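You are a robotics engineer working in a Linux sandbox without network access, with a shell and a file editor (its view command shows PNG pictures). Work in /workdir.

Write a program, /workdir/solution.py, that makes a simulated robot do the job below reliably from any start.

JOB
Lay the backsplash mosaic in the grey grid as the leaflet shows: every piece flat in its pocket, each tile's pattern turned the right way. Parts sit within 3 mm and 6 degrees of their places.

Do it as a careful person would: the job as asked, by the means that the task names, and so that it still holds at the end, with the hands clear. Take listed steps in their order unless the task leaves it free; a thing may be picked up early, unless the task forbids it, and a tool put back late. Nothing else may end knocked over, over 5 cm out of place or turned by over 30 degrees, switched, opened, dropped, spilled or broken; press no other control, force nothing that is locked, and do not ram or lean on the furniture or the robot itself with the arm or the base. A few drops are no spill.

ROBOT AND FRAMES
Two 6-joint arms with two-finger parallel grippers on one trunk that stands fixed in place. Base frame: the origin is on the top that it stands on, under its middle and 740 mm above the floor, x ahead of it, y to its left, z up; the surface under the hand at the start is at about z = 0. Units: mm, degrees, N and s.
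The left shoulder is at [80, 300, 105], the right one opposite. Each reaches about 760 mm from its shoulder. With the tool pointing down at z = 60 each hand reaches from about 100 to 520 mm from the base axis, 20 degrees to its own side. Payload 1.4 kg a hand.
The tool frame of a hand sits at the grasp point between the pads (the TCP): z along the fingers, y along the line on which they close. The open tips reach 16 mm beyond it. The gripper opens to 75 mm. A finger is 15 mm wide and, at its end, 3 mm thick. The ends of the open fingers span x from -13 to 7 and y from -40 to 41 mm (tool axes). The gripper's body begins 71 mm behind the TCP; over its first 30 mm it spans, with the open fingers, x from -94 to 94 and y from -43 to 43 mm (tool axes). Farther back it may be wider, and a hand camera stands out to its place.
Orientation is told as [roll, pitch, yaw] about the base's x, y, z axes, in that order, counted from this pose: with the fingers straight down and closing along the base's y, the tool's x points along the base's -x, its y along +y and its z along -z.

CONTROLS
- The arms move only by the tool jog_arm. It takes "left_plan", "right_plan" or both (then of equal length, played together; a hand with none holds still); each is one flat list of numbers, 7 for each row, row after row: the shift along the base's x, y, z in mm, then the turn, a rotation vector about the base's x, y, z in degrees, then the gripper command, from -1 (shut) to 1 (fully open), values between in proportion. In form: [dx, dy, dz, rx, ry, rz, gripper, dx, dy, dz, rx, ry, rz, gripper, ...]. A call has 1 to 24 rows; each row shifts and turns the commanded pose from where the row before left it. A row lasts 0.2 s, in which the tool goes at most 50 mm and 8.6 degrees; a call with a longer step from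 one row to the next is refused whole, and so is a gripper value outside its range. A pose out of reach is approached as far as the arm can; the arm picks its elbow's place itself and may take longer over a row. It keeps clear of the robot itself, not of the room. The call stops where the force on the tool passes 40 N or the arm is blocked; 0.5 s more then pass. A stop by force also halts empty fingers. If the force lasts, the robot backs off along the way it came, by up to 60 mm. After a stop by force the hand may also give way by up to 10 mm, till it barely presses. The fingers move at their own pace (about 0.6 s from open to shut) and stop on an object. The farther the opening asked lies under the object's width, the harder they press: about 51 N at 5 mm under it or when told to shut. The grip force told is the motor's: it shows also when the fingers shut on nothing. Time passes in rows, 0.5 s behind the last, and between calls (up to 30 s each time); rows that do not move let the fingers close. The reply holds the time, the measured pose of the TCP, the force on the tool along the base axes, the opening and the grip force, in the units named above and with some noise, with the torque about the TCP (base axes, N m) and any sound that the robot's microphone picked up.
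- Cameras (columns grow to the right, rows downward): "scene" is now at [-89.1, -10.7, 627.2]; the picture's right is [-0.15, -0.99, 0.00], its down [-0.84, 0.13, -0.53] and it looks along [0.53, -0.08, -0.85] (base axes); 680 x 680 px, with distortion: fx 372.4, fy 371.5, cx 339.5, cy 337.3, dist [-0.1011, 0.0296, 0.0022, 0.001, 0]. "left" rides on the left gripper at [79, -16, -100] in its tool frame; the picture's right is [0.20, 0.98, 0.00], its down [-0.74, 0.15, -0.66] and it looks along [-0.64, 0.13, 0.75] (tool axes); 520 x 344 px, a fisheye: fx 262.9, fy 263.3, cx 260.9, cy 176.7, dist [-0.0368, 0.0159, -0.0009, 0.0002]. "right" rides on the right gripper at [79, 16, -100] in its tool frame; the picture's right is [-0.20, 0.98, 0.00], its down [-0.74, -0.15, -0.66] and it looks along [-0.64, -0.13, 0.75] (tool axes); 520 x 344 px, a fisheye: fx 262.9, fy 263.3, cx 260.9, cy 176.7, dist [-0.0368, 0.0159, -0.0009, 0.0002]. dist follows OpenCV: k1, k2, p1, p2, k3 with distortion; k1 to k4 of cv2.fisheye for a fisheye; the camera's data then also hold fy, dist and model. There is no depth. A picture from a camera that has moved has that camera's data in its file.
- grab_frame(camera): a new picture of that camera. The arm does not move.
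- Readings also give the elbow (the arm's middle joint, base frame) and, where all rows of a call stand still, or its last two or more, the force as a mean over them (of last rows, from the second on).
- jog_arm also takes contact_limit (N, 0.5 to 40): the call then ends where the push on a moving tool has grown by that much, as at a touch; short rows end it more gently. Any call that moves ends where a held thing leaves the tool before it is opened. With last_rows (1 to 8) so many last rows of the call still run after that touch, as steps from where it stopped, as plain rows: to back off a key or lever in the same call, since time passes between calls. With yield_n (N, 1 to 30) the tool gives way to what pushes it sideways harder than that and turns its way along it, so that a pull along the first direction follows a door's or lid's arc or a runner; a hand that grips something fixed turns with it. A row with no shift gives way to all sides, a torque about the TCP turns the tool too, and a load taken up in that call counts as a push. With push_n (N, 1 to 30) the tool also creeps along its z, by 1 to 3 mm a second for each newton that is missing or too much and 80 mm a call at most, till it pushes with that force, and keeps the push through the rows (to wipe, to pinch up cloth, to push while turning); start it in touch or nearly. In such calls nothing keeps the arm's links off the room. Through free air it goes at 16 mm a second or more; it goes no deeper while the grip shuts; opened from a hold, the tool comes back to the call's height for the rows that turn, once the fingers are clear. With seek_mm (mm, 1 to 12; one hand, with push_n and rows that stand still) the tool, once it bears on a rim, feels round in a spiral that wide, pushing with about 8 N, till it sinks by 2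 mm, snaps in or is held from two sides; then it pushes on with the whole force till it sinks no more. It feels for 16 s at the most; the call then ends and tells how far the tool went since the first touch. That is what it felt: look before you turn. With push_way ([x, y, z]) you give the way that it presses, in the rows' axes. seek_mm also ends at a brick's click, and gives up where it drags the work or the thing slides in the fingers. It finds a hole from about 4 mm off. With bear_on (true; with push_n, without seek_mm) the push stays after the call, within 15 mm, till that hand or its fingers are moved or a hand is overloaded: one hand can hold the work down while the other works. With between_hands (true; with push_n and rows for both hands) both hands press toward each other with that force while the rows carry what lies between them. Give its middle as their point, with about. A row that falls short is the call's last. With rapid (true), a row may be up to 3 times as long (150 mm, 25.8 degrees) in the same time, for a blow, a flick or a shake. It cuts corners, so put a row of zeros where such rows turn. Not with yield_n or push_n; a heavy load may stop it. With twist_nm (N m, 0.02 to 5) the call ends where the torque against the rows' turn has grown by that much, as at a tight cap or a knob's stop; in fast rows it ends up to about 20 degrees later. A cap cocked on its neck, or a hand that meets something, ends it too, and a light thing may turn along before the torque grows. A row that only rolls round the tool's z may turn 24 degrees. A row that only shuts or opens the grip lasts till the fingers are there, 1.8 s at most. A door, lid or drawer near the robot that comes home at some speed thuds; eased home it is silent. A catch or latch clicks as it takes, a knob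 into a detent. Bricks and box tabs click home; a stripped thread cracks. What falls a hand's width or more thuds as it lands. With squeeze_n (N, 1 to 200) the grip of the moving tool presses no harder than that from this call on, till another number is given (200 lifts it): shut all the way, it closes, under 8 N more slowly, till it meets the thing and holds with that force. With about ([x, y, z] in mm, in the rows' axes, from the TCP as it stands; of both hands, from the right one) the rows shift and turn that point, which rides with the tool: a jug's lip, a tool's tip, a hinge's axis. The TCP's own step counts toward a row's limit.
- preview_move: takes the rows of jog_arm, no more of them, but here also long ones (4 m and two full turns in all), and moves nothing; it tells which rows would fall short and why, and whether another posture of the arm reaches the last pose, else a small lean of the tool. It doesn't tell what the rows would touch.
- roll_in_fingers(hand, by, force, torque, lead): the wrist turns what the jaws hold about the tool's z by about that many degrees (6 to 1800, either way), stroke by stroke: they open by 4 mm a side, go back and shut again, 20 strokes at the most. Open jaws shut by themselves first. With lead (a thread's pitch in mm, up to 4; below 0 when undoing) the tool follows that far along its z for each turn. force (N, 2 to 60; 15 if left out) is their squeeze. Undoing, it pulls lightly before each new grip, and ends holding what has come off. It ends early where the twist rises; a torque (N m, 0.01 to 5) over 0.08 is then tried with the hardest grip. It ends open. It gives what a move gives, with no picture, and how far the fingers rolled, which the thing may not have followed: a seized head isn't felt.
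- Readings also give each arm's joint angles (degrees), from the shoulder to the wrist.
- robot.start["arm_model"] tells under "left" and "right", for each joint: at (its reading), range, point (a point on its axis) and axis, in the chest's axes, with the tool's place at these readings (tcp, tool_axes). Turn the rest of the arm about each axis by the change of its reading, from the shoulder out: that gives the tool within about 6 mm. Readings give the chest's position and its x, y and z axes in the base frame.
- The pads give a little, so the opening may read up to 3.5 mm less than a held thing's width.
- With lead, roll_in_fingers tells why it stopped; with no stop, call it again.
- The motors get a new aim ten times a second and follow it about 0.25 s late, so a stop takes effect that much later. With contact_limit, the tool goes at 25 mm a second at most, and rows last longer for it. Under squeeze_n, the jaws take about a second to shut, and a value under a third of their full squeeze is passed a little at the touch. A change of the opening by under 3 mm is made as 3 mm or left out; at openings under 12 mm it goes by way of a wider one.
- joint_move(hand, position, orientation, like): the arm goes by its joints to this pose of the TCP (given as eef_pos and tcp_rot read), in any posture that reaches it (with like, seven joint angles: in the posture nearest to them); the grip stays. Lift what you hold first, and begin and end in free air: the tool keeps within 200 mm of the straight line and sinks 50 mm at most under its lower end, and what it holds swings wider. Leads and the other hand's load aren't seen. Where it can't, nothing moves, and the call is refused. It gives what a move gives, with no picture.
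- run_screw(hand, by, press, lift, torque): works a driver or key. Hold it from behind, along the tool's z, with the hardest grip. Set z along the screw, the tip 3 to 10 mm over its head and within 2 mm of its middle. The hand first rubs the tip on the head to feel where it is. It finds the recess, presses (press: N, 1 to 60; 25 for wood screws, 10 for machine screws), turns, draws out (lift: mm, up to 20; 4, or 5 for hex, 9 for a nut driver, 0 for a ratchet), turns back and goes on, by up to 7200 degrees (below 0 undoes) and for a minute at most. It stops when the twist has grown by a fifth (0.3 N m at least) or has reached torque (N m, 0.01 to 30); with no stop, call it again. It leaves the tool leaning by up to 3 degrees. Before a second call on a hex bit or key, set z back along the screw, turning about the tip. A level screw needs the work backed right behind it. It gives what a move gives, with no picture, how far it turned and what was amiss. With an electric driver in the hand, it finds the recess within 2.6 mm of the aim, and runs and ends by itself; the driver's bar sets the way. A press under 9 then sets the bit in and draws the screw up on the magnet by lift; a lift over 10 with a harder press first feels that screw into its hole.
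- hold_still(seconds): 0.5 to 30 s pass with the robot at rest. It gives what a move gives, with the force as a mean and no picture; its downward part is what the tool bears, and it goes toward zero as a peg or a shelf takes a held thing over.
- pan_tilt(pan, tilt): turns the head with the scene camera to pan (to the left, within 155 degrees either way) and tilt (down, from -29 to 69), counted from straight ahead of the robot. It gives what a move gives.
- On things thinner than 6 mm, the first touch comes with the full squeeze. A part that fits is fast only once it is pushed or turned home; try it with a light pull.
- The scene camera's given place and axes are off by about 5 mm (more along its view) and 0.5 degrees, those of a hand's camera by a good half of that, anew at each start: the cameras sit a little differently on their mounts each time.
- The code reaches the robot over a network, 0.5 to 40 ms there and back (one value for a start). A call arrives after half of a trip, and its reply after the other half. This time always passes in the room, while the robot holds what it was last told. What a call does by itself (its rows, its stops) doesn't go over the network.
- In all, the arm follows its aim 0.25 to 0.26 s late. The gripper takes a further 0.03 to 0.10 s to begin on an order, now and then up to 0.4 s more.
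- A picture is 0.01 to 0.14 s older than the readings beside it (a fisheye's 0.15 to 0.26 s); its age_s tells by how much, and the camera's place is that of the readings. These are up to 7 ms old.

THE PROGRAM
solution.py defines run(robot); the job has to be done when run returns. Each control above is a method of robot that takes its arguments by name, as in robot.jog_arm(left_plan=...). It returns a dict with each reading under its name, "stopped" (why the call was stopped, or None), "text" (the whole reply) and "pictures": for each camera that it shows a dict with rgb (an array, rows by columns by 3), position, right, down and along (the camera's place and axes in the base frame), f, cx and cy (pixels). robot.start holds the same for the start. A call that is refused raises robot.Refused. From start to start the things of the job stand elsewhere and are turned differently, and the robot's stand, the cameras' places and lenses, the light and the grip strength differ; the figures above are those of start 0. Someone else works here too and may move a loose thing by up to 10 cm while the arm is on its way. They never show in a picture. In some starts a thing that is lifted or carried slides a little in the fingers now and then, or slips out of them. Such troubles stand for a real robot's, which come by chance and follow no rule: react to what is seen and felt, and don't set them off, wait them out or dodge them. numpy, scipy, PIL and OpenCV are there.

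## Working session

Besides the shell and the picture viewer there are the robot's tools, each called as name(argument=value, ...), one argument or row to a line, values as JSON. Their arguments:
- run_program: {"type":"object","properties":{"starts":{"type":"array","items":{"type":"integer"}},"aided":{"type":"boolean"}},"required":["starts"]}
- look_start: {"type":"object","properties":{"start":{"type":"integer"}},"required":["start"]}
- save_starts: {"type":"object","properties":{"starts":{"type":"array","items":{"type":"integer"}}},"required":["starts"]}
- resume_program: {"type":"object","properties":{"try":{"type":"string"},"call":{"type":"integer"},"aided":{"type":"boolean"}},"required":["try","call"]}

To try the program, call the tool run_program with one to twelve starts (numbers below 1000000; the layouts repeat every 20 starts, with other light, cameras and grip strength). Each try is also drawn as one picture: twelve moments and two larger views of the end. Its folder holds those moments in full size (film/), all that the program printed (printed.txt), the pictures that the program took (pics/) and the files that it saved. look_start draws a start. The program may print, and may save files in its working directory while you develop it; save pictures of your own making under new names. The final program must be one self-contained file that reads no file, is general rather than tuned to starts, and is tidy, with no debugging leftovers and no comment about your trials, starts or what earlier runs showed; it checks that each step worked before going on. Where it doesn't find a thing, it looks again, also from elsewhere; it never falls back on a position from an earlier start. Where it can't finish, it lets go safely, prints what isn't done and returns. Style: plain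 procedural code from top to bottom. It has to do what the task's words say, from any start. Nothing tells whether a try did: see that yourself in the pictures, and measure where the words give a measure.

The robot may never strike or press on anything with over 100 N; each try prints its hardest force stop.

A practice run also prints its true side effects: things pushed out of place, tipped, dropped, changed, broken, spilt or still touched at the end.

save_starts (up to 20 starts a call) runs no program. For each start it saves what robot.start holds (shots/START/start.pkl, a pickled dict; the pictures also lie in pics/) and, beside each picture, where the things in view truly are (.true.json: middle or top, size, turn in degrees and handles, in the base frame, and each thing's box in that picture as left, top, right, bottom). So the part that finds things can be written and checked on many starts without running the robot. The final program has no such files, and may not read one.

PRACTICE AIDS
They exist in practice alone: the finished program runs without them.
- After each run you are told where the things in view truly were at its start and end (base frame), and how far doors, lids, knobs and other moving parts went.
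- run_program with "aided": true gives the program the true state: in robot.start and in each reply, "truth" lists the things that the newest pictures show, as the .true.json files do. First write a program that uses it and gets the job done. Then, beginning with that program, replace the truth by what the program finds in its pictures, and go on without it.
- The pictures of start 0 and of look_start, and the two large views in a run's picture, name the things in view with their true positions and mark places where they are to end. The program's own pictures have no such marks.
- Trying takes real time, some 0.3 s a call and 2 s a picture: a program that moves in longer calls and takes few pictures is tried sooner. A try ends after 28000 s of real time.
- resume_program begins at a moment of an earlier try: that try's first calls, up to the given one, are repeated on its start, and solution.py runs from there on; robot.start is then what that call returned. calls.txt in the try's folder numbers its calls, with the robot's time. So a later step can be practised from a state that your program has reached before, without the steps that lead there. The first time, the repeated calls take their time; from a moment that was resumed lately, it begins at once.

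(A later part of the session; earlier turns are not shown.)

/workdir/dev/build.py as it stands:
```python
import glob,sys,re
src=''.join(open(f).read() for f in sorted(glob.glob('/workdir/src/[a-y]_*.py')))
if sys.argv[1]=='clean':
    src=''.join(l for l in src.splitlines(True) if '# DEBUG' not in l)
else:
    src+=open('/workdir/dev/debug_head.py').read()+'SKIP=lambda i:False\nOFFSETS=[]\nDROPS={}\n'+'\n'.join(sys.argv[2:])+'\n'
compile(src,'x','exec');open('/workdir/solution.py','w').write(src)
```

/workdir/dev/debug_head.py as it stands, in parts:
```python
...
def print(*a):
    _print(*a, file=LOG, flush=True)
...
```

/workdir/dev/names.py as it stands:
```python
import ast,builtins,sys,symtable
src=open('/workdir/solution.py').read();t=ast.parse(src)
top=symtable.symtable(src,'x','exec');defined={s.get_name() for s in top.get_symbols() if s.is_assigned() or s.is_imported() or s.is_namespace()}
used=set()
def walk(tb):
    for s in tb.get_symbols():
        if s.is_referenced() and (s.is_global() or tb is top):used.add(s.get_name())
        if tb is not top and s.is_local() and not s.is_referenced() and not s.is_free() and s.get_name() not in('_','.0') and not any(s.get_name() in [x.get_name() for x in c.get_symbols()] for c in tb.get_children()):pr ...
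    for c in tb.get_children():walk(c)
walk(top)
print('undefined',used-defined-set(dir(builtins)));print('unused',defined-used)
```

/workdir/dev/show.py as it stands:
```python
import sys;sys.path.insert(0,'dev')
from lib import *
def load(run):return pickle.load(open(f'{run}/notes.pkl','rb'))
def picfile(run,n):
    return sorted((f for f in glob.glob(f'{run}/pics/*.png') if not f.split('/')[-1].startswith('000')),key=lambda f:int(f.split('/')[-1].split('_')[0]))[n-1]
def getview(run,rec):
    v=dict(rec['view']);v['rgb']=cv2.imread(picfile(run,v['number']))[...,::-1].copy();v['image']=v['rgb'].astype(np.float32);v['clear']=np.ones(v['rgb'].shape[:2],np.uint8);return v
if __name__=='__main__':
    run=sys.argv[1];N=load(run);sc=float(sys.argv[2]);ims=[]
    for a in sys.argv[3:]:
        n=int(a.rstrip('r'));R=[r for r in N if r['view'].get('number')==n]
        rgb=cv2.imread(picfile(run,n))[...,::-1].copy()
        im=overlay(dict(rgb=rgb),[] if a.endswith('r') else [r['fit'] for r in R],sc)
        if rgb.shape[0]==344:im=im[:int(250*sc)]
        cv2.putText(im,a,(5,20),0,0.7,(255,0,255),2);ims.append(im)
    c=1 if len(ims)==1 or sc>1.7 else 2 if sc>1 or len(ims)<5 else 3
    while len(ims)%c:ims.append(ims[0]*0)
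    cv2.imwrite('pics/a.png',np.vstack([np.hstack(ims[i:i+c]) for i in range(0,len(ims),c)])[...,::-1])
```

run_program(
  starts=[119,121,124,131,100,103,105,109,110,106],
  aided=true,
)

```text
start 119: the program ran to its end; ended at 2030 s after 1069 calls; force stops 0; side effects: none; picture: runs/026_start119/film.png
truly, at the start (base frame, mm): blue tile middle [180.0, 25.0, 24.0], turned -93.0 degrees; yellow tile middle [180.0, -435.0, 24.0], turned -178.0 degrees; yellow tile middle [265.0, 105.0, 24.0], turned -89.0 degrees; blue tile middle [180.0, -355.0, 24.0], turned -92.0 degrees; green tile middle [350.0, -355.0, 24.0], turned -87.0 degrees; red tile middle [265.0, -435.0, 24.0], turned 93.0 degrees; red tile middle [350.0, 105.0, 24.0], turned -2.0 degrees; green tile middle [265.0, -355.0, 24.0], turned 89.0 degrees; blue tile middle [180.0, 105.0, 24.0], turned -177.0 degrees; yellow tile middle [265.0, 25.0, 24.0], turned -1.0 degrees; yellow tile middle [350.0, -435.0, 24.0], turned 179.0 degrees; blue tile middle [350.0, 25.0, 24.0], turned 88.0 degrees; long border strip middle [285.0, 230.0, 27.0], turned 0.0 degrees; short border strip middle [285.0, 180.0, 27.0], turned 0.0 degrees; long border strip middle [285.0, -560.0, 27.0], turned 0.0 degrees; short border strip middle [285.0, -510.0, 27.0], turned 0.0 degrees
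truly, at the end (base frame, mm): purple t-shirt middle [237.0, -758.0, 44.0], its own corners (two of the hem, then the upper outer ends) [[245.0, -852.0, 3.0], [219.0, -748.0, 2.0], [366.0, -839.0, 12.0], [178.0, -827.0, 1.0]], the middle of its top edge [269.0, -648.0, 5.0], 12% lying open
real 2361 cpu 227 empty []

start 121: the program ran to its end; ended at 2295 s after 1185 calls; force stops 0; side effects: none; picture: runs/026_start121/film.png
truly, at the start (base frame, mm): blue tile middle [180.0, 25.0, 24.0], turned -93.0 degrees; yellow tile middle [180.0, -435.0, 24.0], turned -178.0 degrees; yellow tile middle [265.0, 105.0, 24.0], turned -89.0 degrees; blue tile middle [180.0, -355.0, 24.0], turned -92.0 degrees; green tile middle [350.0, -355.0, 24.0], turned -87.0 degrees; red tile middle [265.0, -435.0, 24.0], turned 93.0 degrees; red tile middle [350.0, 105.0, 24.0], turned -2.0 degrees; green tile middle [265.0, -355.0, 24.0], turned 89.0 degrees; blue tile middle [180.0, 105.0, 24.0], turned -177.0 degrees; yellow tile middle [265.0, 25.0, 24.0], turned -1.0 degrees; yellow tile middle [350.0, -435.0, 24.0], turned 179.0 degrees; blue tile middle [350.0, 25.0, 24.0], turned 88.0 degrees; long border strip middle [285.0, 230.0, 27.0], turned 0.0 degrees; short border strip middle [285.0, 180.0, 27.0], turned 0.0 degrees; long border strip middle [285.0, -560.0, 27.0], turned 0.0 degrees; short border strip middle [285.0, -510.0, 27.0], turned 0.0 degrees
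truly, at the end (base frame, mm): purple t-shirt middle [237.0, -758.0, 44.0], its own corners (two of the hem, then the upper outer ends) [[245.0, -852.0, 3.0], [219.0, -748.0, 2.0], [366.0, -839.0, 12.0], [178.0, -827.0, 1.0]], the middle of its top edge [269.0, -648.0, 5.0], 12% lying open
real 2714 cpu 258 empty []

start 124: the program ran to its end; ended at 2218 s after 1198 calls; force stops 0; side effects: none; picture: runs/026_start124/film.png
truly, at the start (base frame, mm): blue tile middle [180.0, 25.0, 24.0], turned -93.0 degrees; yellow tile middle [180.0, -435.0, 24.0], turned -178.0 degrees; yellow tile middle [265.0, 105.0, 24.0], turned -89.0 degrees; blue tile middle [180.0, -355.0, 24.0], turned -92.0 degrees; green tile middle [350.0, -355.0, 24.0], turned -87.0 degrees; red tile middle [265.0, -435.0, 24.0], turned 93.0 degrees; red tile middle [350.0, 105.0, 24.0], turned -2.0 degrees; green tile middle [265.0, -355.0, 24.0], turned 89.0 degrees; blue tile middle [180.0, 105.0, 24.0], turned -177.0 degrees; yellow tile middle [265.0, 25.0, 24.0], turned -1.0 degrees; yellow tile middle [350.0, -435.0, 24.0], turned 179.0 degrees; blue tile middle [350.0, 25.0, 24.0], turned 88.0 degrees; long border strip middle [285.0, 230.0, 27.0], turned 0.0 degrees; short border strip middle [285.0, 180.0, 27.0], turned 0.0 degrees; long border strip middle [285.0, -560.0, 27.0], turned 0.0 degrees; short border strip middle [285.0, -510.0, 27.0], turned 0.0 degrees
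truly, at the end (base frame, mm): purple t-shirt middle [237.0, -758.0, 44.0], its own corners (two of the hem, then the upper outer ends) [[245.0, -852.0, 3.0], [219.0, -748.0, 2.0], [366.0, -839.0, 12.0], [178.0, -827.0, 1.0]], the middle of its top edge [269.0, -648.0, 5.0], 12% lying open
real 2614 cpu 256 empty []

start 131: the program ran to its end; ended at 2131 s after 1149 calls; force stops 0; side effects: none; picture: runs/026_start131/film.png
truly, at the start (base frame, mm): blue tile middle [180.0, 25.0, 24.0], turned -93.0 degrees; yellow tile middle [180.0, -435.0, 24.0], turned -178.0 degrees; yellow tile middle [265.0, 105.0, 24.0], turned -89.0 degrees; blue tile middle [180.0, -355.0, 24.0], turned -92.0 degrees; green tile middle [350.0, -355.0, 24.0], turned -87.0 degrees; red tile middle [265.0, -435.0, 24.0], turned 93.0 degrees; red tile middle [350.0, 105.0, 24.0], turned -2.0 degrees; green tile middle [265.0, -355.0, 24.0], turned 89.0 degrees; blue tile middle [180.0, 105.0, 24.0], turned -177.0 degrees; yellow tile middle [265.0, 25.0, 24.0], turned -1.0 degrees; yellow tile middle [350.0, -435.0, 24.0], turned 179.0 degrees; blue tile middle [350.0, 25.0, 24.0], turned 88.0 degrees; long border strip middle [285.0, 230.0, 27.0], turned 0.0 degrees; short border strip middle [285.0, 180.0, 27.0], turned 0.0 degrees; long border strip middle [285.0, -560.0, 27.0], turned 0.0 degrees; short border strip middle [285.0, -510.0, 27.0], turned 0.0 degrees
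truly, at the end (base frame, mm): purple t-shirt middle [237.0, -758.0, 44.0], its own corners (two of the hem, then the upper outer ends) [[245.0, -852.0, 3.0], [219.0, -748.0, 2.0], [366.0, -839.0, 12.0], [178.0, -827.0, 1.0]], the middle of its top edge [269.0, -648.0, 5.0], 12% lying open
real 2474 cpu 203 empty []

start 100: the program ran to its end; ended at 2591 s after 1305 calls; force stops 0; side effects: none; picture: runs/026_start100/film.png
truly, at the start (base frame, mm): blue tile middle [180.0, 125.0, 24.0], turned -93.0 degrees; yellow tile middle [180.0, -335.0, 24.0], turned -178.0 degrees; yellow tile middle [265.0, 205.0, 24.0], turned -89.0 degrees; blue tile middle [180.0, -255.0, 24.0], turned -92.0 degrees; green tile middle [350.0, -255.0, 24.0], turned -87.0 degrees; red tile middle [265.0, -335.0, 24.0], turned 93.0 degrees; red tile middle [350.0, 205.0, 24.0], turned -2.0 degrees; green tile middle [265.0, -255.0, 24.0], turned 89.0 degrees; blue tile middle [180.0, 205.0, 24.0], turned -177.0 degrees; yellow tile middle [265.0, 125.0, 24.0], turned -1.0 degrees; yellow tile middle [350.0, -335.0, 24.0], turned 179.0 degrees; blue tile middle [350.0, 125.0, 24.0], turned 88.0 degrees; long border strip middle [285.0, 330.0, 27.0], turned 0.0 degrees; short border strip middle [285.0, 280.0, 27.0], turned 0.0 degrees; long border strip middle [285.0, -460.0, 27.0], turned 0.0 degrees; short border strip middle [285.0, -410.0, 27.0], turned 0.0 degrees
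truly, at the end (base frame, mm): yellow tile middle [336.0, -90.0, 21.0], turned 90.0 degrees; yellow tile middle [233.0, -38.0, 21.0], turned -90.0 degrees; blue tile middle [233.0, 14.0, 21.0], turned -90.0 degrees; red tile middle [285.0, -38.0, 21.0], turned 180.0 degrees; green tile middle [285.0, 14.0, 21.0], turned 0.0 degrees; blue tile middle [337.0, 14.0, 21.0], turned 180.0 degrees; yellow tile middle [232.0, -91.0, 21.0], turned 0.0 degrees; yellow tile middle [337.0, -39.0, 21.0], turned -179.0 degrees; blue tile middle [233.0, -142.0, 21.0], turned 0.0 degrees; long border strip middle [197.0, -65.0, 24.0], turned 90.0 degrees; short border strip middle [286.0, 49.0, 24.0], turned 0.0 degrees; long border strip middle [373.0, -64.0, 24.0], turned 90.0 degrees; short border strip middle [284.0, -178.0, 24.0], turned 0.0 degrees; corner tile middle [197.0, 50.0, 26.0], turned -90.0 degrees; corner tile middle [374.0, 49.0, 26.0], turned 0.0 degrees; corner tile middle [197.0, -178.0, 26.0], turned 0.0 degrees
real 2930 cpu 272 empty []

start 103: the program ran to its end; ended at 2386 s after 1229 calls; force stops 0; side effects: none; picture: runs/026_start103/film.png
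truly, at the start (base frame, mm): blue tile middle [180.0, 75.0, 24.0], turned -93.0 degrees; yellow tile middle [180.0, -385.0, 24.0], turned -178.0 degrees; yellow tile middle [265.0, 155.0, 24.0], turned -89.0 degrees; blue tile middle [180.0, -305.0, 24.0], turned -92.0 degrees; green tile middle [350.0, -305.0, 24.0], turned -87.0 degrees; red tile middle [265.0, -385.0, 24.0], turned 93.0 degrees; red tile middle [350.0, 155.0, 24.0], turned -2.0 degrees; green tile middle [265.0, -305.0, 24.0], turned 89.0 degrees; blue tile middle [180.0, 155.0, 24.0], turned -177.0 degrees; yellow tile middle [265.0, 75.0, 24.0], turned -1.0 degrees; yellow tile middle [350.0, -385.0, 24.0], turned 179.0 degrees; blue tile middle [350.0, 75.0, 24.0], turned 88.0 degrees; long border strip middle [285.0, 280.0, 27.0], turned 0.0 degrees; short border strip middle [285.0, 230.0, 27.0], turned 0.0 degrees; long border strip middle [285.0, -510.0, 27.0], turned 0.0 degrees; short border strip middle [285.0, -460.0, 27.0], turned 0.0 degrees
truly, at the end (base frame, mm): purple t-shirt middle [237.0, -708.0, 44.0], its own corners (two of the hem, then the upper outer ends) [[245.0, -802.0, 3.0], [219.0, -698.0, 2.0], [366.0, -789.0, 12.0], [178.0, -777.0, 1.0]], the middle of its top edge [269.0, -598.0, 5.0], 12% lying open
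real 2727 cpu 220 empty []

start 105: the program ran to its end; ended at 2124 s after 1141 calls; force stops 0; side effects: none; picture: runs/026_start105/film.png
truly, at the start (base frame, mm): blue tile middle [230.0, 75.0, 24.0], turned -93.0 degrees; yellow tile middle [230.0, -385.0, 24.0], turned -178.0 degrees; yellow tile middle [315.0, 155.0, 24.0], turned -89.0 degrees; blue tile middle [230.0, -305.0, 24.0], turned -92.0 degrees; green tile middle [400.0, -305.0, 24.0], turned -87.0 degrees; red tile middle [315.0, -385.0, 24.0], turned 93.0 degrees; red tile middle [400.0, 155.0, 24.0], turned -2.0 degrees; green tile middle [315.0, -305.0, 24.0], turned 89.0 degrees; blue tile middle [230.0, 155.0, 24.0], turned -177.0 degrees; yellow tile middle [315.0, 75.0, 24.0], turned -1.0 degrees; yellow tile middle [400.0, -385.0, 24.0], turned 179.0 degrees; blue tile middle [400.0, 75.0, 24.0], turned 88.0 degrees; long border strip middle [335.0, 280.0, 27.0], turned 0.0 degrees; short border strip middle [335.0, 230.0, 27.0], turned 0.0 degrees; long border strip middle [335.0, -510.0, 27.0], turned 0.0 degrees; short border strip middle [335.0, -460.0, 27.0], turned 0.0 degrees
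truly, at the end (base frame, mm): 
real 2398 cpu 171 empty []

start 109: the program ran to its end; ended at 1932 s after 1032 calls; force stops 0; side effects: none; picture: runs/026_start109/film.png
truly, at the start (base frame, mm): blue tile middle [180.0, 125.0, 24.0], turned -93.0 degrees; yellow tile middle [180.0, -335.0, 24.0], turned -178.0 degrees; yellow tile middle [265.0, 205.0, 24.0], turned -89.0 degrees; blue tile middle [180.0, -255.0, 24.0], turned -92.0 degrees; green tile middle [350.0, -255.0, 24.0], turned -87.0 degrees; red tile middle [265.0, -335.0, 24.0], turned 93.0 degrees; red tile middle [350.0, 205.0, 24.0], turned -2.0 degrees; green tile middle [265.0, -255.0, 24.0], turned 89.0 degrees; blue tile middle [180.0, 205.0, 24.0], turned -177.0 degrees; yellow tile middle [265.0, 125.0, 24.0], turned -1.0 degrees; yellow tile middle [350.0, -335.0, 24.0], turned 179.0 degrees; blue tile middle [350.0, 125.0, 24.0], turned 88.0 degrees; long border strip middle [285.0, 330.0, 27.0], turned 0.0 degrees; short border strip middle [285.0, 280.0, 27.0], turned 0.0 degrees; long border strip middle [285.0, -460.0, 27.0], turned 0.0 degrees; short border strip middle [285.0, -410.0, 27.0], turned 0.0 degrees
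truly, at the end (base frame, mm): purple t-shirt middle [237.0, -658.0, 44.0], its own corners (two of the hem, then the upper outer ends) [[245.0, -752.0, 3.0], [219.0, -648.0, 2.0], [366.0, -739.0, 12.0], [178.0, -727.0, 1.0]], the middle of its top edge [269.0, -548.0, 5.0], 12% lying open; polishing cloth middle [249.0, 475.0, 26.0], its own corners [[307.0, 551.0, 4.0], [265.0, 455.0, 2.0], [154.0, 549.0, 4.0], [350.0, 427.0, 11.0]], 21% lying open
real 2214 cpu 165 empty []

start 110: the program ran to its end; ended at 2229 s after 1182 calls; force stops 0; side effects: none; picture: runs/026_start110/film.png
truly, at the start (base frame, mm): blue tile middle [230.0, 75.0, 24.0], turned -93.0 degrees; yellow tile middle [230.0, -385.0, 24.0], turned -178.0 degrees; yellow tile middle [315.0, 155.0, 24.0], turned -89.0 degrees; blue tile middle [230.0, -305.0, 24.0], turned -92.0 degrees; green tile middle [400.0, -305.0, 24.0], turned -87.0 degrees; red tile middle [315.0, -385.0, 24.0], turned 93.0 degrees; red tile middle [400.0, 155.0, 24.0], turned -2.0 degrees; green tile middle [315.0, -305.0, 24.0], turned 89.0 degrees; blue tile middle [230.0, 155.0, 24.0], turned -177.0 degrees; yellow tile middle [315.0, 75.0, 24.0], turned -1.0 degrees; yellow tile middle [400.0, -385.0, 24.0], turned 179.0 degrees; blue tile middle [400.0, 75.0, 24.0], turned 88.0 degrees; long border strip middle [335.0, 280.0, 27.0], turned 0.0 degrees; short border strip middle [335.0, 230.0, 27.0], turned 0.0 degrees; long border strip middle [335.0, -510.0, 27.0], turned 0.0 degrees; short border strip middle [335.0, -460.0, 27.0], turned 0.0 degrees
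truly, at the end (base frame, mm): purple t-shirt middle [287.0, -708.0, 44.0], its own corners (two of the hem, then the upper outer ends) [[295.0, -802.0, 3.0], [269.0, -698.0, 2.0], [416.0, -789.0, 12.0], [228.0, -777.0, 1.0]], the middle of its top edge [319.0, -598.0, 5.0], 12% lying open
real 2557 cpu 199 empty []

start 106: the program ran to its end; ended at 2261 s after 1174 calls; force stops 0; side effects: none; picture: runs/026_start106/film.png
truly, at the start (base frame, mm): blue tile middle [180.0, 75.0, 24.0], turned -93.0 degrees; yellow tile middle [180.0, -385.0, 24.0], turned -178.0 degrees; yellow tile middle [265.0, 155.0, 24.0], turned -89.0 degrees; blue tile middle [180.0, -305.0, 24.0], turned -92.0 degrees; green tile middle [350.0, -305.0, 24.0], turned -87.0 degrees; red tile middle [265.0, -385.0, 24.0], turned 93.0 degrees; red tile middle [350.0, 155.0, 24.0], turned -2.0 degrees; green tile middle [265.0, -305.0, 24.0], turned 89.0 degrees; blue tile middle [180.0, 155.0, 24.0], turned -177.0 degrees; yellow tile middle [265.0, 75.0, 24.0], turned -1.0 degrees; yellow tile middle [350.0, -385.0, 24.0], turned 179.0 degrees; blue tile middle [350.0, 75.0, 24.0], turned 88.0 degrees; long border strip middle [285.0, 280.0, 27.0], turned 0.0 degrees; short border strip middle [285.0, 230.0, 27.0], turned 0.0 degrees; long border strip middle [285.0, -510.0, 27.0], turned 0.0 degrees; short border strip middle [285.0, -460.0, 27.0], turned 0.0 degrees
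truly, at the end (base frame, mm): purple t-shirt middle [237.0, -708.0, 44.0], its own corners (two of the hem, then the upper outer ends) [[245.0, -802.0, 3.0], [219.0, -698.0, 2.0], [366.0, -789.0, 12.0], [178.0, -777.0, 1.0]], the middle of its top edge [269.0, -598.0, 5.0], 12% lying open
real 2693 cpu 289 empty []
```

```bash
cd /workdir; python3 dev/fin.py runs/026_start* 2>&1 | sed 's/cubes.*leaflet/ leaflet/; s/array//g' | cut -c1-260; cat > dev/brief.py <<'E'
import sys,re
for run in sys.argv[1:]:
    out=[];last=None
    for l in open(run+'/log.txt'):
        m=re.match(r"(\w+) piece at (\(.*?\)) \('(\w)\w+', (\S+), (\S+), \S+\) (relay)? ?(ROLL \d+)?",l)
        if m:
            name=m.group(1)+m.group(2).replace(' ','')
            if name!=last:out.append([name]);last=name
            out[-1].append('|'+m.group(3).upper()+(' '+(m.group(7) or 'relay') if m.group(6) else ''))
        elif out:
            for k,v in (('TEST DROP','drop'),('TEST ROLL','troll'),('no test roll','notroll'),('FALLEN','fell'),('ON ITS SIDE','side'),('PUT BACK','putback'),('rubbed','rub'),('NO PLAN','NOPLAN'),('out of reach, app','reach'),('survey','survey'),('force on','FORCE'),('blocked','BLOCK')):
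                if k in l:out[-1].append(v)
            m=re.match(r'\s+TRUTH .*\] \S+ (\d+) \[',l)
            if m and m.group(1)!='0':out[-1].append(m.group(1)+'°')
    print(run[5:],'; '.join(' '.join(o) for o in out if len(o)>2))
E
python3 dev/brief.py runs/026_start*
```

```text
runs/026_start100 bad [(18, None)]  leaflet [(226, [564.0, -99.0, 133.0])]
runs/026_start103 bad []  leaflet [(222, [555.0, -140.0, 133.0])]
runs/026_start105 bad [(12, (274, ([ 1.,  1., 24.]), 0.0, 180)), (17, None), (18, None), (19, None)]  leaflet [(238, [608.0, -125.0, 133.0])]
runs/026_start106 bad []  leaflet [(234, [555.0, -140.0, 133.0])]
runs/026_start109 bad [(13, (274, ([ 1.,  0., 24.]), 0.0, 180)), (18, None)]  leaflet [(205, [555.0, -90.0, 133.0])]
runs/026_start110 bad [(15, (299, ([ 1., -1., 24.]), 0.0, 180))]  leaflet [(210, [605.0, -140.0, 133.0])]
runs/026_start119 bad []  leaflet [(219, [558.0, -168.0, 133.0])]
runs/026_start121 bad []  leaflet [(228, [564.0, -181.0, 133.0])]
runs/026_start124 bad []  leaflet [(240, [556.0, -174.0, 133.0])]
runs/026_start131 bad [(13, (301, ([ 0.,  1., 24.]), 0.0, 180)), (14, (301, ([ 0.,  0., 24.]), 0.0, 180))]  leaflet [(231, [558.0, -175.0, 133.0])]
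026_start100 blue(52,78) |L fell |L; yellow(52,26) |R drop fell 25° 25° |R; blue(52,-78) |R drop fell 8° 8° |R; short(0,-114) |R fell |R troll 90° |R side 90° |L ROLL 11 |R; long(88,0) |R drop fell survey |R; long(-88,0) |L troll 90° |R side 90° |L ROLL 24 fell 90° |R ROLL 29 |L 90°; corner(-88,-114) |R relay |L relay |R reach
026_start103 blue(52,-78) |R drop fell 5° 5° |R; green(0,-78) |R drop fell |R; short(0,114) |L fell |L troll 90° |R side 90° |R ROLL 17 |R; long(88,0) |R drop fell 91° 91° |R side 91° |R ROLL 26 |L; long(-88,0) |L troll 90° |R side 90° |L ROLL 14 |R 90°; corner(-88,-114) |R relay |L relay |R
026_start105 blue(52,-78) |R fell |R drop fell |R; red(0,-26) |R drop fell 8° 8° |R fell 2° |R; short(0,114) |L drop fell 90° 90° |L side 90° |L ROLL 19 180° |R 180°; short(0,-114) |R fell |R drop fell |R; long(88,0) |R drop fell 14° 14° |R; long(-88,0) |L troll 90° |R side 90° |R ROLL 16 |L
026_start106 green(0,78) |R drop fell |R; red(0,-26) |R drop fell 13° 13° |R; short(0,114) |L drop fell 3° 3° |R; short(0,-114) |R drop fell |R survey; long(88,0) |R drop fell 92° 92° |R side 92° |R ROLL 20 90° |R side 90° |R ROLL 38 |L; long(-88,0) |L drop fell 90° 90° |L side 90° |L ROLL 20 |R
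026_start109 yellow(52,-26) |R drop fell 11° 11° |R; blue(52,-78) |R drop fell |R; short(0,114) |L drop fell |L; short(0,-114) |R drop fell 178° |R 180°; long(88,0) |R drop fell |L; long(-88,0) |R drop fell |L
026_start110 yellow(52,26) |R drop fell |R; green(0,78) |R drop fell 13° 13° |R; short(0,-114) |R |R troll 90° |R side 90° |R ROLL 39 |R; long(88,0) |R drop fell 137° 137° |R 139° |L; long(-88,0) |R 139° |R drop fell 178° 178° |L 180° 90°; corner(-88,-114) |L relay |R relay |R
026_start119 blue(52,-78) |R drop fell |R; red(0,-26) |R drop fell |R; blue(-52,-78) |R survey survey; short(0,114) |L drop fell |R; short(0,-114) |R drop fell |R; long(88,0) |R drop fell 5° 5° |R; long(-88,0) |L troll 90° |R side 90° |R ROLL 24 reach |L
026_start121 green(0,78) |R drop fell |R; red(0,-26) |R drop fell |R; blue(-52,-78) |R survey survey; short(0,-114) |R troll 90° |R side 90° |R ROLL 33 |R; long(88,0) |R drop fell 41° 41° survey |R 41° |R 42° |R 39° |R; long(-88,0) |L troll 90° |R side 90° |R ROLL 31 reach |L
026_start124 yellow(52,26) |R fell 22° 22° |R 23° |R drop fell 1° 1° |R; green(0,78) |R drop fell 7° |R; yellow(-52,-26) |R fell 14° |R; short(0,114) |L drop fell 90° 90° |R; short(0,-114) |R side 90° |L ROLL 13 |R drop fell |R survey; long(88,0) |R drop fell 7° 7° |R; long(-88,0) |L troll 90° |R side 90° |R ROLL 32 reach |R
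026_start131 yellow(52,26) |R drop fell 22° 22° |R; red(0,26) |L drop fell |R; short(0,114) |L drop fell 90° 90° |R; short(0,-114) |R side 90° |L ROLL 13 180° |R drop fell 90° |R side 90° |R ROLL 34 180° |R 180° survey; long(88,0) |R drop fell 90° 90° |R side 90° |R ROLL 20 180° |R 180°; long(-88,0) |L drop fell 3° 3° |R
```

```bash
cd /workdir && python3 dev/build.py clean && wc solution.py && python3 dev/names.py | tail -2 && grep -n -i "debug\|trial\|truth\|open(" solution.py | head; sed -n 1,330p solution.py
```

```text
  1957  13760 101396 solution.py
undefined set()
unused {'run'}
1115:    trials = []
1117:        trial, left = dict(arm), shots[first:] + shots[:first]
1119:            view, trial['q'], trial['play'] = shot
1121:            if any(shot is other for other in left) and recalibrate(job, trial, view, 0.8):
1123:        trials.append((len(left), first, trial))
1126:    unmatched, _, trial = min(trials)
1127:    arm.update(trial, q=arm['q'], play=arm['play'])
1437:            trials = [(views, guess, 0.03) for guess in guesses]
1439:            trials += [([view], piece['pose'], 0.2) for view in views if kind in TILES and not view['located']]
1440:            for pictures, guess, doubt in trials:
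"""Lay the backsplash mosaic of the leaflet in the grey grid.

The head camera finds the grid and the pieces. Each arm is then calibrated on the grid with its hand
camera, and every piece is picked, lowered into its pocket and checked under that camera.
Poses are 4 x 4 matrices in the base frame; units are mm and degrees.
"""
from functools import lru_cache
from itertools import combinations, permutations, product

import cv2
import numpy as np
from scipy.fft import irfft2, next_fast_len, rfft2
from scipy.ndimage import gaussian_filter1d
from scipy.optimize import linear_sum_assignment, lsq_linear
from scipy.spatial.transform import Rotation

# The things of the job. A piece's frame lies in the middle of its top face, the grid's on its floor.
TILES = ('blue', 'yellow', 'green', 'red')
STRIPS = ('long', 'short')
CORNERS = ('corner', 'toppled')  # a corner piece that stands, and one that lies on its side
SIZE = {'long': (204, 16, 15), 'short': (152, 16, 15), 'corner': (16, 16, 19), 'toppled': (19, 16, 16),
        **{kind: (48, 48, 10) for kind in TILES}}
TILE_ROUNDING, CORNER_ROUNDING = 0.8, 1.5
STRIP_RIM = np.array([0.3, 0.3, 1.4])  # how far in and down from its edges a strip's bright top seems to end
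SYMMETRY = {'grid': 180, 'long': 180, 'short': 180, 'corner': 90, 'toppled': 180, **{kind: 360 for kind in TILES}}
COLOUR = {'blue': (45, 80, 160), 'yellow': (215, 165, 45), 'green': (50, 135, 90), 'red': (175, 55, 50),
          'long': (220, 218, 205), 'short': (220, 218, 205), 'corner': (45, 45, 48), 'toppled': (45, 45, 48),
          'grid': (115, 130, 145), 'leaflet': (185, 190, 198), 'white': (225, 225, 215), 'wood': (180, 158, 115)}
SIDE_LIGHT = (0.64, 0.59, 0.48)
BOARD, STAND, FLOOR, RIM = 12.0, 19.0, 16.0, 21.0
GRID_INSIDE, GRID_OUTSIDE, BOARD_OUTSIDE = (99.0, 125.1), (105.8, 131.9), (160, 435)
RIBS_X, RIBS_Y = (-78, -26, 26, 78), (-104, -52, 0, 52, 104)
LEAFLET, LEAFLET_TILT, LEAFLET_FOOT = (150, 211), 60, 4.7

# The leaflet's steps: kind, place in the grid and turn of each piece.
STEPS = (
    (('blue', 52, 78, 180), ('yellow', 52, 26, 180), ('yellow', 52, -26, 90), ('blue', 52, -78, 90)),
    (('green', 0, 78, 0), ('red', 0, 26, 180), ('red', 0, -26, 0), ('green', 0, -78, 180)),
    (('blue', -52, 78, -90), ('yellow', -52, 26, -90), ('yellow', -52, -26, 0), ('blue', -52, -78, 0)),
    (('short', 0, 114, 0), ('short', 0, -114, 0), ('long', 88, 0, 90), ('long', -88, 0, 90)),
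    (('corner', 88, 114, 0), ('corner', 88, -114, 0), ('corner', -88, 114, 0), ('corner', -88, -114, 0)),
)

# The hand, in tool axes. The points of a finger and its slide are x, distance outward from its pad, and z.
DOWN = np.diag([-1.0, 1.0, -1.0])
OPEN = 75.0
FINGER_EDGES = (((6.02, 2.92, 16), (6.54, 7.42, -11.71), 1), ((6.54, 7.42, -11.71), (6.64, 21.13, -45), 1),
                ((-6.89, 0, 16), (-47.9, 0, -40), -1), ((6.02, 0, 16), (-6.89, 0, 16), -1))
FINGER_PARTS = (((6, 0, 16), (6, 3, 16), (-7, 0, 16), (-7, 3, 16),
                 (7, 0, -12), (7, 7.5, -12), (-27, 0, -12), (-27, 6, -12)),
                ((7, 0, -12), (7, 7.5, -12), (-27, 0, -12), (-27, 6, -12), (7, 0, -48), (7, 26, -48),
                 (-52, 0, -48), (7, 0, -75), (7, 26, -75), (-52, 0, -75)))
FINGER_SLIDE = ((7, 26, -48), (-94, 26, -54), (-94, 26, -75), (-20, 35, -70))
HAND_BODY = ((20, 43, -71), (-94, 43, -71), (-94, 43, -101), (100, 32, -83), (100, 32, -115))
TIP = (-0.4, 0, 16)
JOINTS = [0, 1, 3, 4, 5, 6]
LAG = np.array([0.07, 0.22, 0.1, 0.33, 0.4, 0.55])  # by how much friction holds each joint back

# Heights: of the hand over a piece while it looks, of a carried piece's underside, and of things beside the board.
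HOVER, CARRY, CLUTTER = 45, 47, 175


# ---------------------------------------------------------------- geometry

def pose_of(place=(0, 0, 0), turn=(0, 0, 0)):
    """The pose with this place and this rotation vector."""
    pose = np.eye(4)
    pose[:3, :3] = Rotation.from_rotvec(np.radians(turn)).as_matrix()
    pose[:3, 3] = place
    return pose


def pose_with_axes(place, axes):
    return pose_of(place, Rotation.from_matrix(np.transpose(axes)).as_rotvec(degrees=True))


def level_pose(place, yaw):
    return pose_of(place, (0, 0, yaw))


def inverse(pose):
    return np.linalg.inv(pose)


def apply(pose, points):
    return np.asarray(points, float) @ pose[:3, :3].T + pose[:3, 3]


def difference(a, b):
    """Shift and rotation vector that lead from pose b to pose a."""
    turn = Rotation.from_matrix(a[:3, :3] @ b[:3, :3].T).as_rotvec()
    return np.r_[a[:3, 3] - b[:3, 3], np.degrees(turn)]


def motion_about(pivot, change):
    """The motion that shifts the pivot by change[:3] and turns about it by change[3:]."""
    motion = pose_of(turn=change[3:])
    motion[:3, 3] = pivot + change[:3] - motion[:3, :3] @ pivot
    return motion


def raised(pose, height):
    return pose_of((0, 0, height)) @ pose


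def turned_towards(pose, reference, period):
    """The pose turned about its own z by whole periods, to come nearest to the reference."""
    turn = yaw_of(inverse(reference) @ pose)
    return pose @ level_pose((0, 0, 0), wrapped(turn, period) - turn)


def yaw_of(pose):
    return np.degrees(np.arctan2(pose[1, 0], pose[0, 0]))


def tilt_of(pose):
    return np.degrees(np.arccos(np.clip(pose[2, 2], -1, 1)))


def wrapped(angle, period=360):
    return (angle + period / 2) % period - period / 2


def unit(vectors):
    return vectors / (np.linalg.norm(vectors, axis=-1, keepdims=True) + 1e-12)


def filled(corners, steps):
    """Points along all the lines between these corners."""
    corners = np.array(corners, float)
    shares = np.arange(1, steps // 2 + 1) / steps
    return np.vstack([(corners[:, None] * (1 - share) + corners * share).reshape(-1, 3) for share in shares])


def spread(*sigmas):
    return np.diag(np.square(sigmas, dtype=float))


# ---------------------------------------------------------------- what the things look like

def is_white(kind, x, y):
    """Where a tile's pattern is white."""
    if kind == 'blue':
        return np.abs(np.hypot(x - 24, y - 24) - 26.15) < 9.75
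    if kind == 'red':
        return np.abs(np.hypot(x, y - 24) - 13.7) < 7.1
    if kind == 'yellow':
        return x + y > 6.05
    if kind == 'green':
        return (np.abs(x) < 20.1) & (y < 20 - 1.25 * np.abs(x)) & (y > 4.05 - 1.205 * np.abs(x))
    return np.zeros(np.shape(x), bool)


@lru_cache(None)
def blocks(kind):
    """The boxes that a thing is made of, as lowest and highest corner."""
    if kind == 'leaflet':
        return [(-np.r_[LEAFLET, 0.5], np.r_[LEAFLET, 0])]
    if kind != 'grid':
        x, y, z = np.array(SIZE[kind]) * (0.5, 0.5, 1)
        return [(np.array([-x, -y, -z]), np.array([x, y, 0]))]
    (ix, iy), (ox, oy), rim = GRID_INSIDE, GRID_OUTSIDE, RIM - FLOOR
    corners = [((-ox, -oy, BOARD - FLOOR), (ox, oy, 0))]
    for s in (-1, 1):
        corners += [((s * ix, -oy, 0), (s * ox, oy, rim)), ((-ix, s * iy, 0), (ix, s * oy, rim))]
    return [(np.minimum(a, b), np.maximum(a, b)) for a, b in corners]


def line(a, b, trust=1.0, margin=2.0, spacing=2.2, rib=False, bulge=(0, 0, 0)):
    """Samples along an edge: point, direction, bulge, how far it can be trusted, and whether it is a rib's flank.

    The points of a rounded edge lie on its axis, and the bulge leads from there to the middle of the rounding.
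    """
    a, b = np.array(a, float), np.array(b, float)
    length, way = np.linalg.norm(b - a), unit(b - a)
    along = np.linspace(margin, length - margin, max(3, int(length / spacing)))
    return np.c_[a + along[:, None] * way, np.tile(np.r_[way, bulge, trust, rib], (len(along), 1))]


def rectangle(x, y, z, trust=1.0, spacing=2.2):
    corners = [(x, y, z), (-x, y, z), (-x, -y, z), (x, -y, z)]
    return [line(corners[i - 1], corners[i], trust, spacing=spacing) for i in range(4)]


def arc(x, y, radius, first, last, count):
    a = np.radians(np.linspace(first, last, count))
    return np.c_[x + radius * np.cos(a), y + radius * np.sin(a), 0 * a, -np.sin(a), np.cos(a),
                 np.tile((0, 0, 0, 0, 1, 0), (count, 1))]


@lru_cache(None)
def outline(kind):
    """Samples of all the edges of a thing. Edges at its foot lie in shadow and are trusted less."""
    if kind == 'grid':
        rim = RIM - FLOOR
        edges = rectangle(*GRID_OUTSIDE, rim, 1, 4) + rectangle(*GRID_INSIDE, rim, 0.9, 4)
        edges += rectangle(*GRID_OUTSIDE, BOARD - FLOOR, 0.1, 4)
        for s in (-1, 1):
            edges += [line((x + s, -104 * s, 1.65), (x + s, 104 * s, 1.65), 0.4, 5, 6, True) for x in RIBS_X]
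            edges += [line((78 * s, y + s, 1.65), (-78 * s, y + s, 1.65), 0.4, 5, 6, True) for y in RIBS_Y]
        return np.vstack(edges)
    if kind == 'leaflet':
        return np.vstack(rectangle(*LEAFLET, 0, 1, 8))
    if kind in STRIPS:
        x, y, z = np.array(SIZE[kind]) * (0.5, 0.5, 0) - STRIP_RIM
        return np.vstack([line((s * x, -y, z), (s * x, y, z), 1, 2.5, 1) for s in (-1, 1)]
                         + [line((-x, s * y, z), (x, s * y, z), 1, 4, 3.5) for s in (-1, 1)])
    half, middle, edges = np.array(SIZE[kind]) / 2 - TILE_ROUNDING, (0, 0, -SIZE[kind][2] / 2), []
    for axis, i, j in product(range(3), (-1, 1), (-1, 1)):
        way, side = np.roll((1, 0, 0), axis), np.roll((0, i, j), axis)
        edges.append(line(middle + half * (side - way), middle + half * (side + way), (0.15, 0.4, 1)[side[2] + 1],
                          1.2, 2.2 if half @ way > 10 else 1.2, bulge=TILE_ROUNDING * unit(side)))
    if kind == 'blue':
        edges += [arc(24, 24, 16.4, 188, 262, 10), arc(24, 24, 35.9, 184, 266, 22)]
    if kind == 'red':
        edges += [arc(0, 24, 6.6, 195, 345, 10), arc(0, 24, 20.8, 186, 354, 28)]
    if kind == 'yellow':
        edges += [line((-17.95, 24, 0), (24, -17.95, 0), margin=4)]
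    if kind == 'green':
        for side in (-20.1, 20.1):
            edges += [line((0, 20, 0), (side, -5.1, 0)), line((0, 4.05, 0), (side, -20.2, 0), margin=3),
                      line((side, -5.1, 0), (side, -20.2, 0), margin=3)]
    return np.vstack(edges)


@lru_cache(None)
def probes(kind):
    """For each half of each border of a corner piece's faces: five rows of points that lead inward, and the normal."""
    half, rows, normals = np.array(SIZE[kind]) / 2, [], []
    for (up, out, along), i, j, k in product(permutations(np.eye(3)), (-1, 1), (-1, 1), (-1, 1)):
        across = out @ half - np.array([1.3, 2.1, 3.1, 4.1, 5.1])[:, None, None]
        lengths = (along @ half - 2.2) * np.array([0.2, 0.55, 0.9])[:, None]
        rows.append(i * up * half + j * out * across + k * along * lengths - (0, 0, half[2]))
        normals.append(i * up)
    return np.array(rows), np.array(normals)


def footprint(kind):
    """Points all over a piece's underside."""
    return np.mgrid[-0.4:0.5:0.2, -0.4:0.5:0.2, -1:0].reshape(3, -1).T * SIZE[kind]


def trace(eye, rays, things):
    """For each ray from the eye: the index of the thing that it meets (or -1), the colour and the distance."""
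    who, far = np.full(len(rays), -1), np.full(len(rays), 1e9)
    colour = np.tile(np.array(COLOUR['wood'], float), (len(rays), 1))
    for index, thing in enumerate(things):
        kind, back = thing['kind'], inverse(thing['pose'])
        origin, ways = apply(back, eye), rays @ back[:3, :3].T
        near = np.flatnonzero(origin @ origin - (ways @ origin) ** 2 < np.sum(np.square(blocks(kind)[0][0])) + 99)
        ways = np.where(np.abs(ways[near]) < 1e-9, 1e-9, ways[near])
        for low, high in blocks(kind) if len(near) else ():
            t1, t2 = (low - origin) / ways, (high - origin) / ways
            entries = np.minimum(t1, t2)
            t = entries.max(1)
            hit = (t < np.maximum(t1, t2).min(1)) & (t > 0) & (t < far[near])
            face, point = entries[hit].argmax(1), origin + ways[hit] * t[hit, None]
            shade = np.where(face[:, None] == 2, 1, 0.6 if kind == 'grid' else SIDE_LIGHT) * COLOUR[kind]
            shade[(face == 2) & (point[:, 2] > -1) & is_white(kind, point[:, 0], point[:, 1])] = COLOUR['white']
            who[near[hit]], colour[near[hit]], far[near[hit]] = index, shade, t[hit]
    return who, colour, far


def heights_under(points, things):
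    """Height of the highest of the things, or else of the board or the table, at each point."""
    eye = np.r_[points[:, :2].mean(0), 1e4]
    rays = unit(points - eye)
    far = trace(eye, rays, things)[2]
    on_board = (np.abs(apply(inverse(things[0]['pose']), points)[:, :2]) < BOARD_OUTSIDE).all(1)
    return np.maximum(eye[2] + far * rays[:, 2], BOARD * on_board)


# ---------------------------------------------------------------- pictures

def view_of(picture):
    """A picture with the pose that its camera reports and a map of the pixels that can be used."""
    pose = pose_with_axes(picture['position'], [picture['right'], picture['down'], picture['along']])
    image = picture['rgb'].astype(np.float32)
    return dict(picture, pose=pose, image=image, clear=np.ones(image.shape[:2], np.uint8))


def project(view, points):
    """Pixels of points of the base frame. Points far outside the view land off the picture."""
    x, y, z = np.moveaxis(apply(inverse(view['pose']), points), -1, 0)
    k, off_axis = view['dist'], np.hypot(x, y) + 1e-9
    if view['model'] == 'fisheye':
        angle = np.minimum(np.arctan2(off_axis, z), 1.5)
        scale = angle * np.polyval([k[3], k[2], k[1], k[0], 1], angle ** 2) / off_axis
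        u, v = x * scale, y * scale
    else:
        z = np.maximum(z, off_axis / 2)
        x, y = x / z, y / z
        r2 = x * x + y * y
        scale = np.polyval([k[4], k[1], k[0], 1], r2)
        u = x * scale + 2 * k[2] * x * y + k[3] * (r2 + 2 * x * x)
        v = y * scale + 2 * k[3] * x * y + k[2] * (r2 + 2 * y * y)
    return np.stack([view['f'] * u + view['cx'], view['fy'] * v + view['cy']], -1)


def sample(image, pixels, method=cv2.INTER_LINEAR):
    return cv2.remap(image, pixels.astype(np.float32), None, method)


def disc(radius):
    return cv2.getStructuringElement(cv2.MORPH_ELLIPSE, (2 * radius + 1, 2 * radius + 1))


@lru_cache(64)
def finger_hulls(gap):
    """Points all over each convex part of the two fingers, in tool axes."""
    parts = [(np.array(part) + (0, gap / 2, 0)) * (1, side, 1) for part in FINGER_PARTS for side in (-1, 1)]
    return [filled(part, 3) for part in parts]


def mask_hand(view, mount, gap):
    """Strike the fingers, the gripper and the fisheye's dark corners from the usable pixels."""
    hidden = np.zeros_like(view['clear'])
    for points in finger_hulls(gap):
        pixels = project(dict(view, pose=mount), points).round().astype(np.int32)
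        cv2.fillConvexPoly(hidden, cv2.convexHull(pixels), 1)
    rows, columns = np.indices(hidden.shape)
    hidden[(np.hypot(columns - view['cx'], rows - view['cy']) > view['f']) | (rows > view['cy'] + 105)] = 1
    hidden[:1], hidden[:, :1], hidden[:, -1:] = 1, 1, 1
    view['clear'] = 1 - cv2.dilate(hidden, disc(3))


def tones(colours):
    """Brightness and two hues on a log scale, where light and colour cast only add a constant."""
    mix = np.array([[0.2, 0.2, 0.2], [1, -1, 0], [0.35, 0.35, -0.7]])
    return (np.log(np.maximum(colours, 0) + 15) @ mix.T).astype(np.float32)
```

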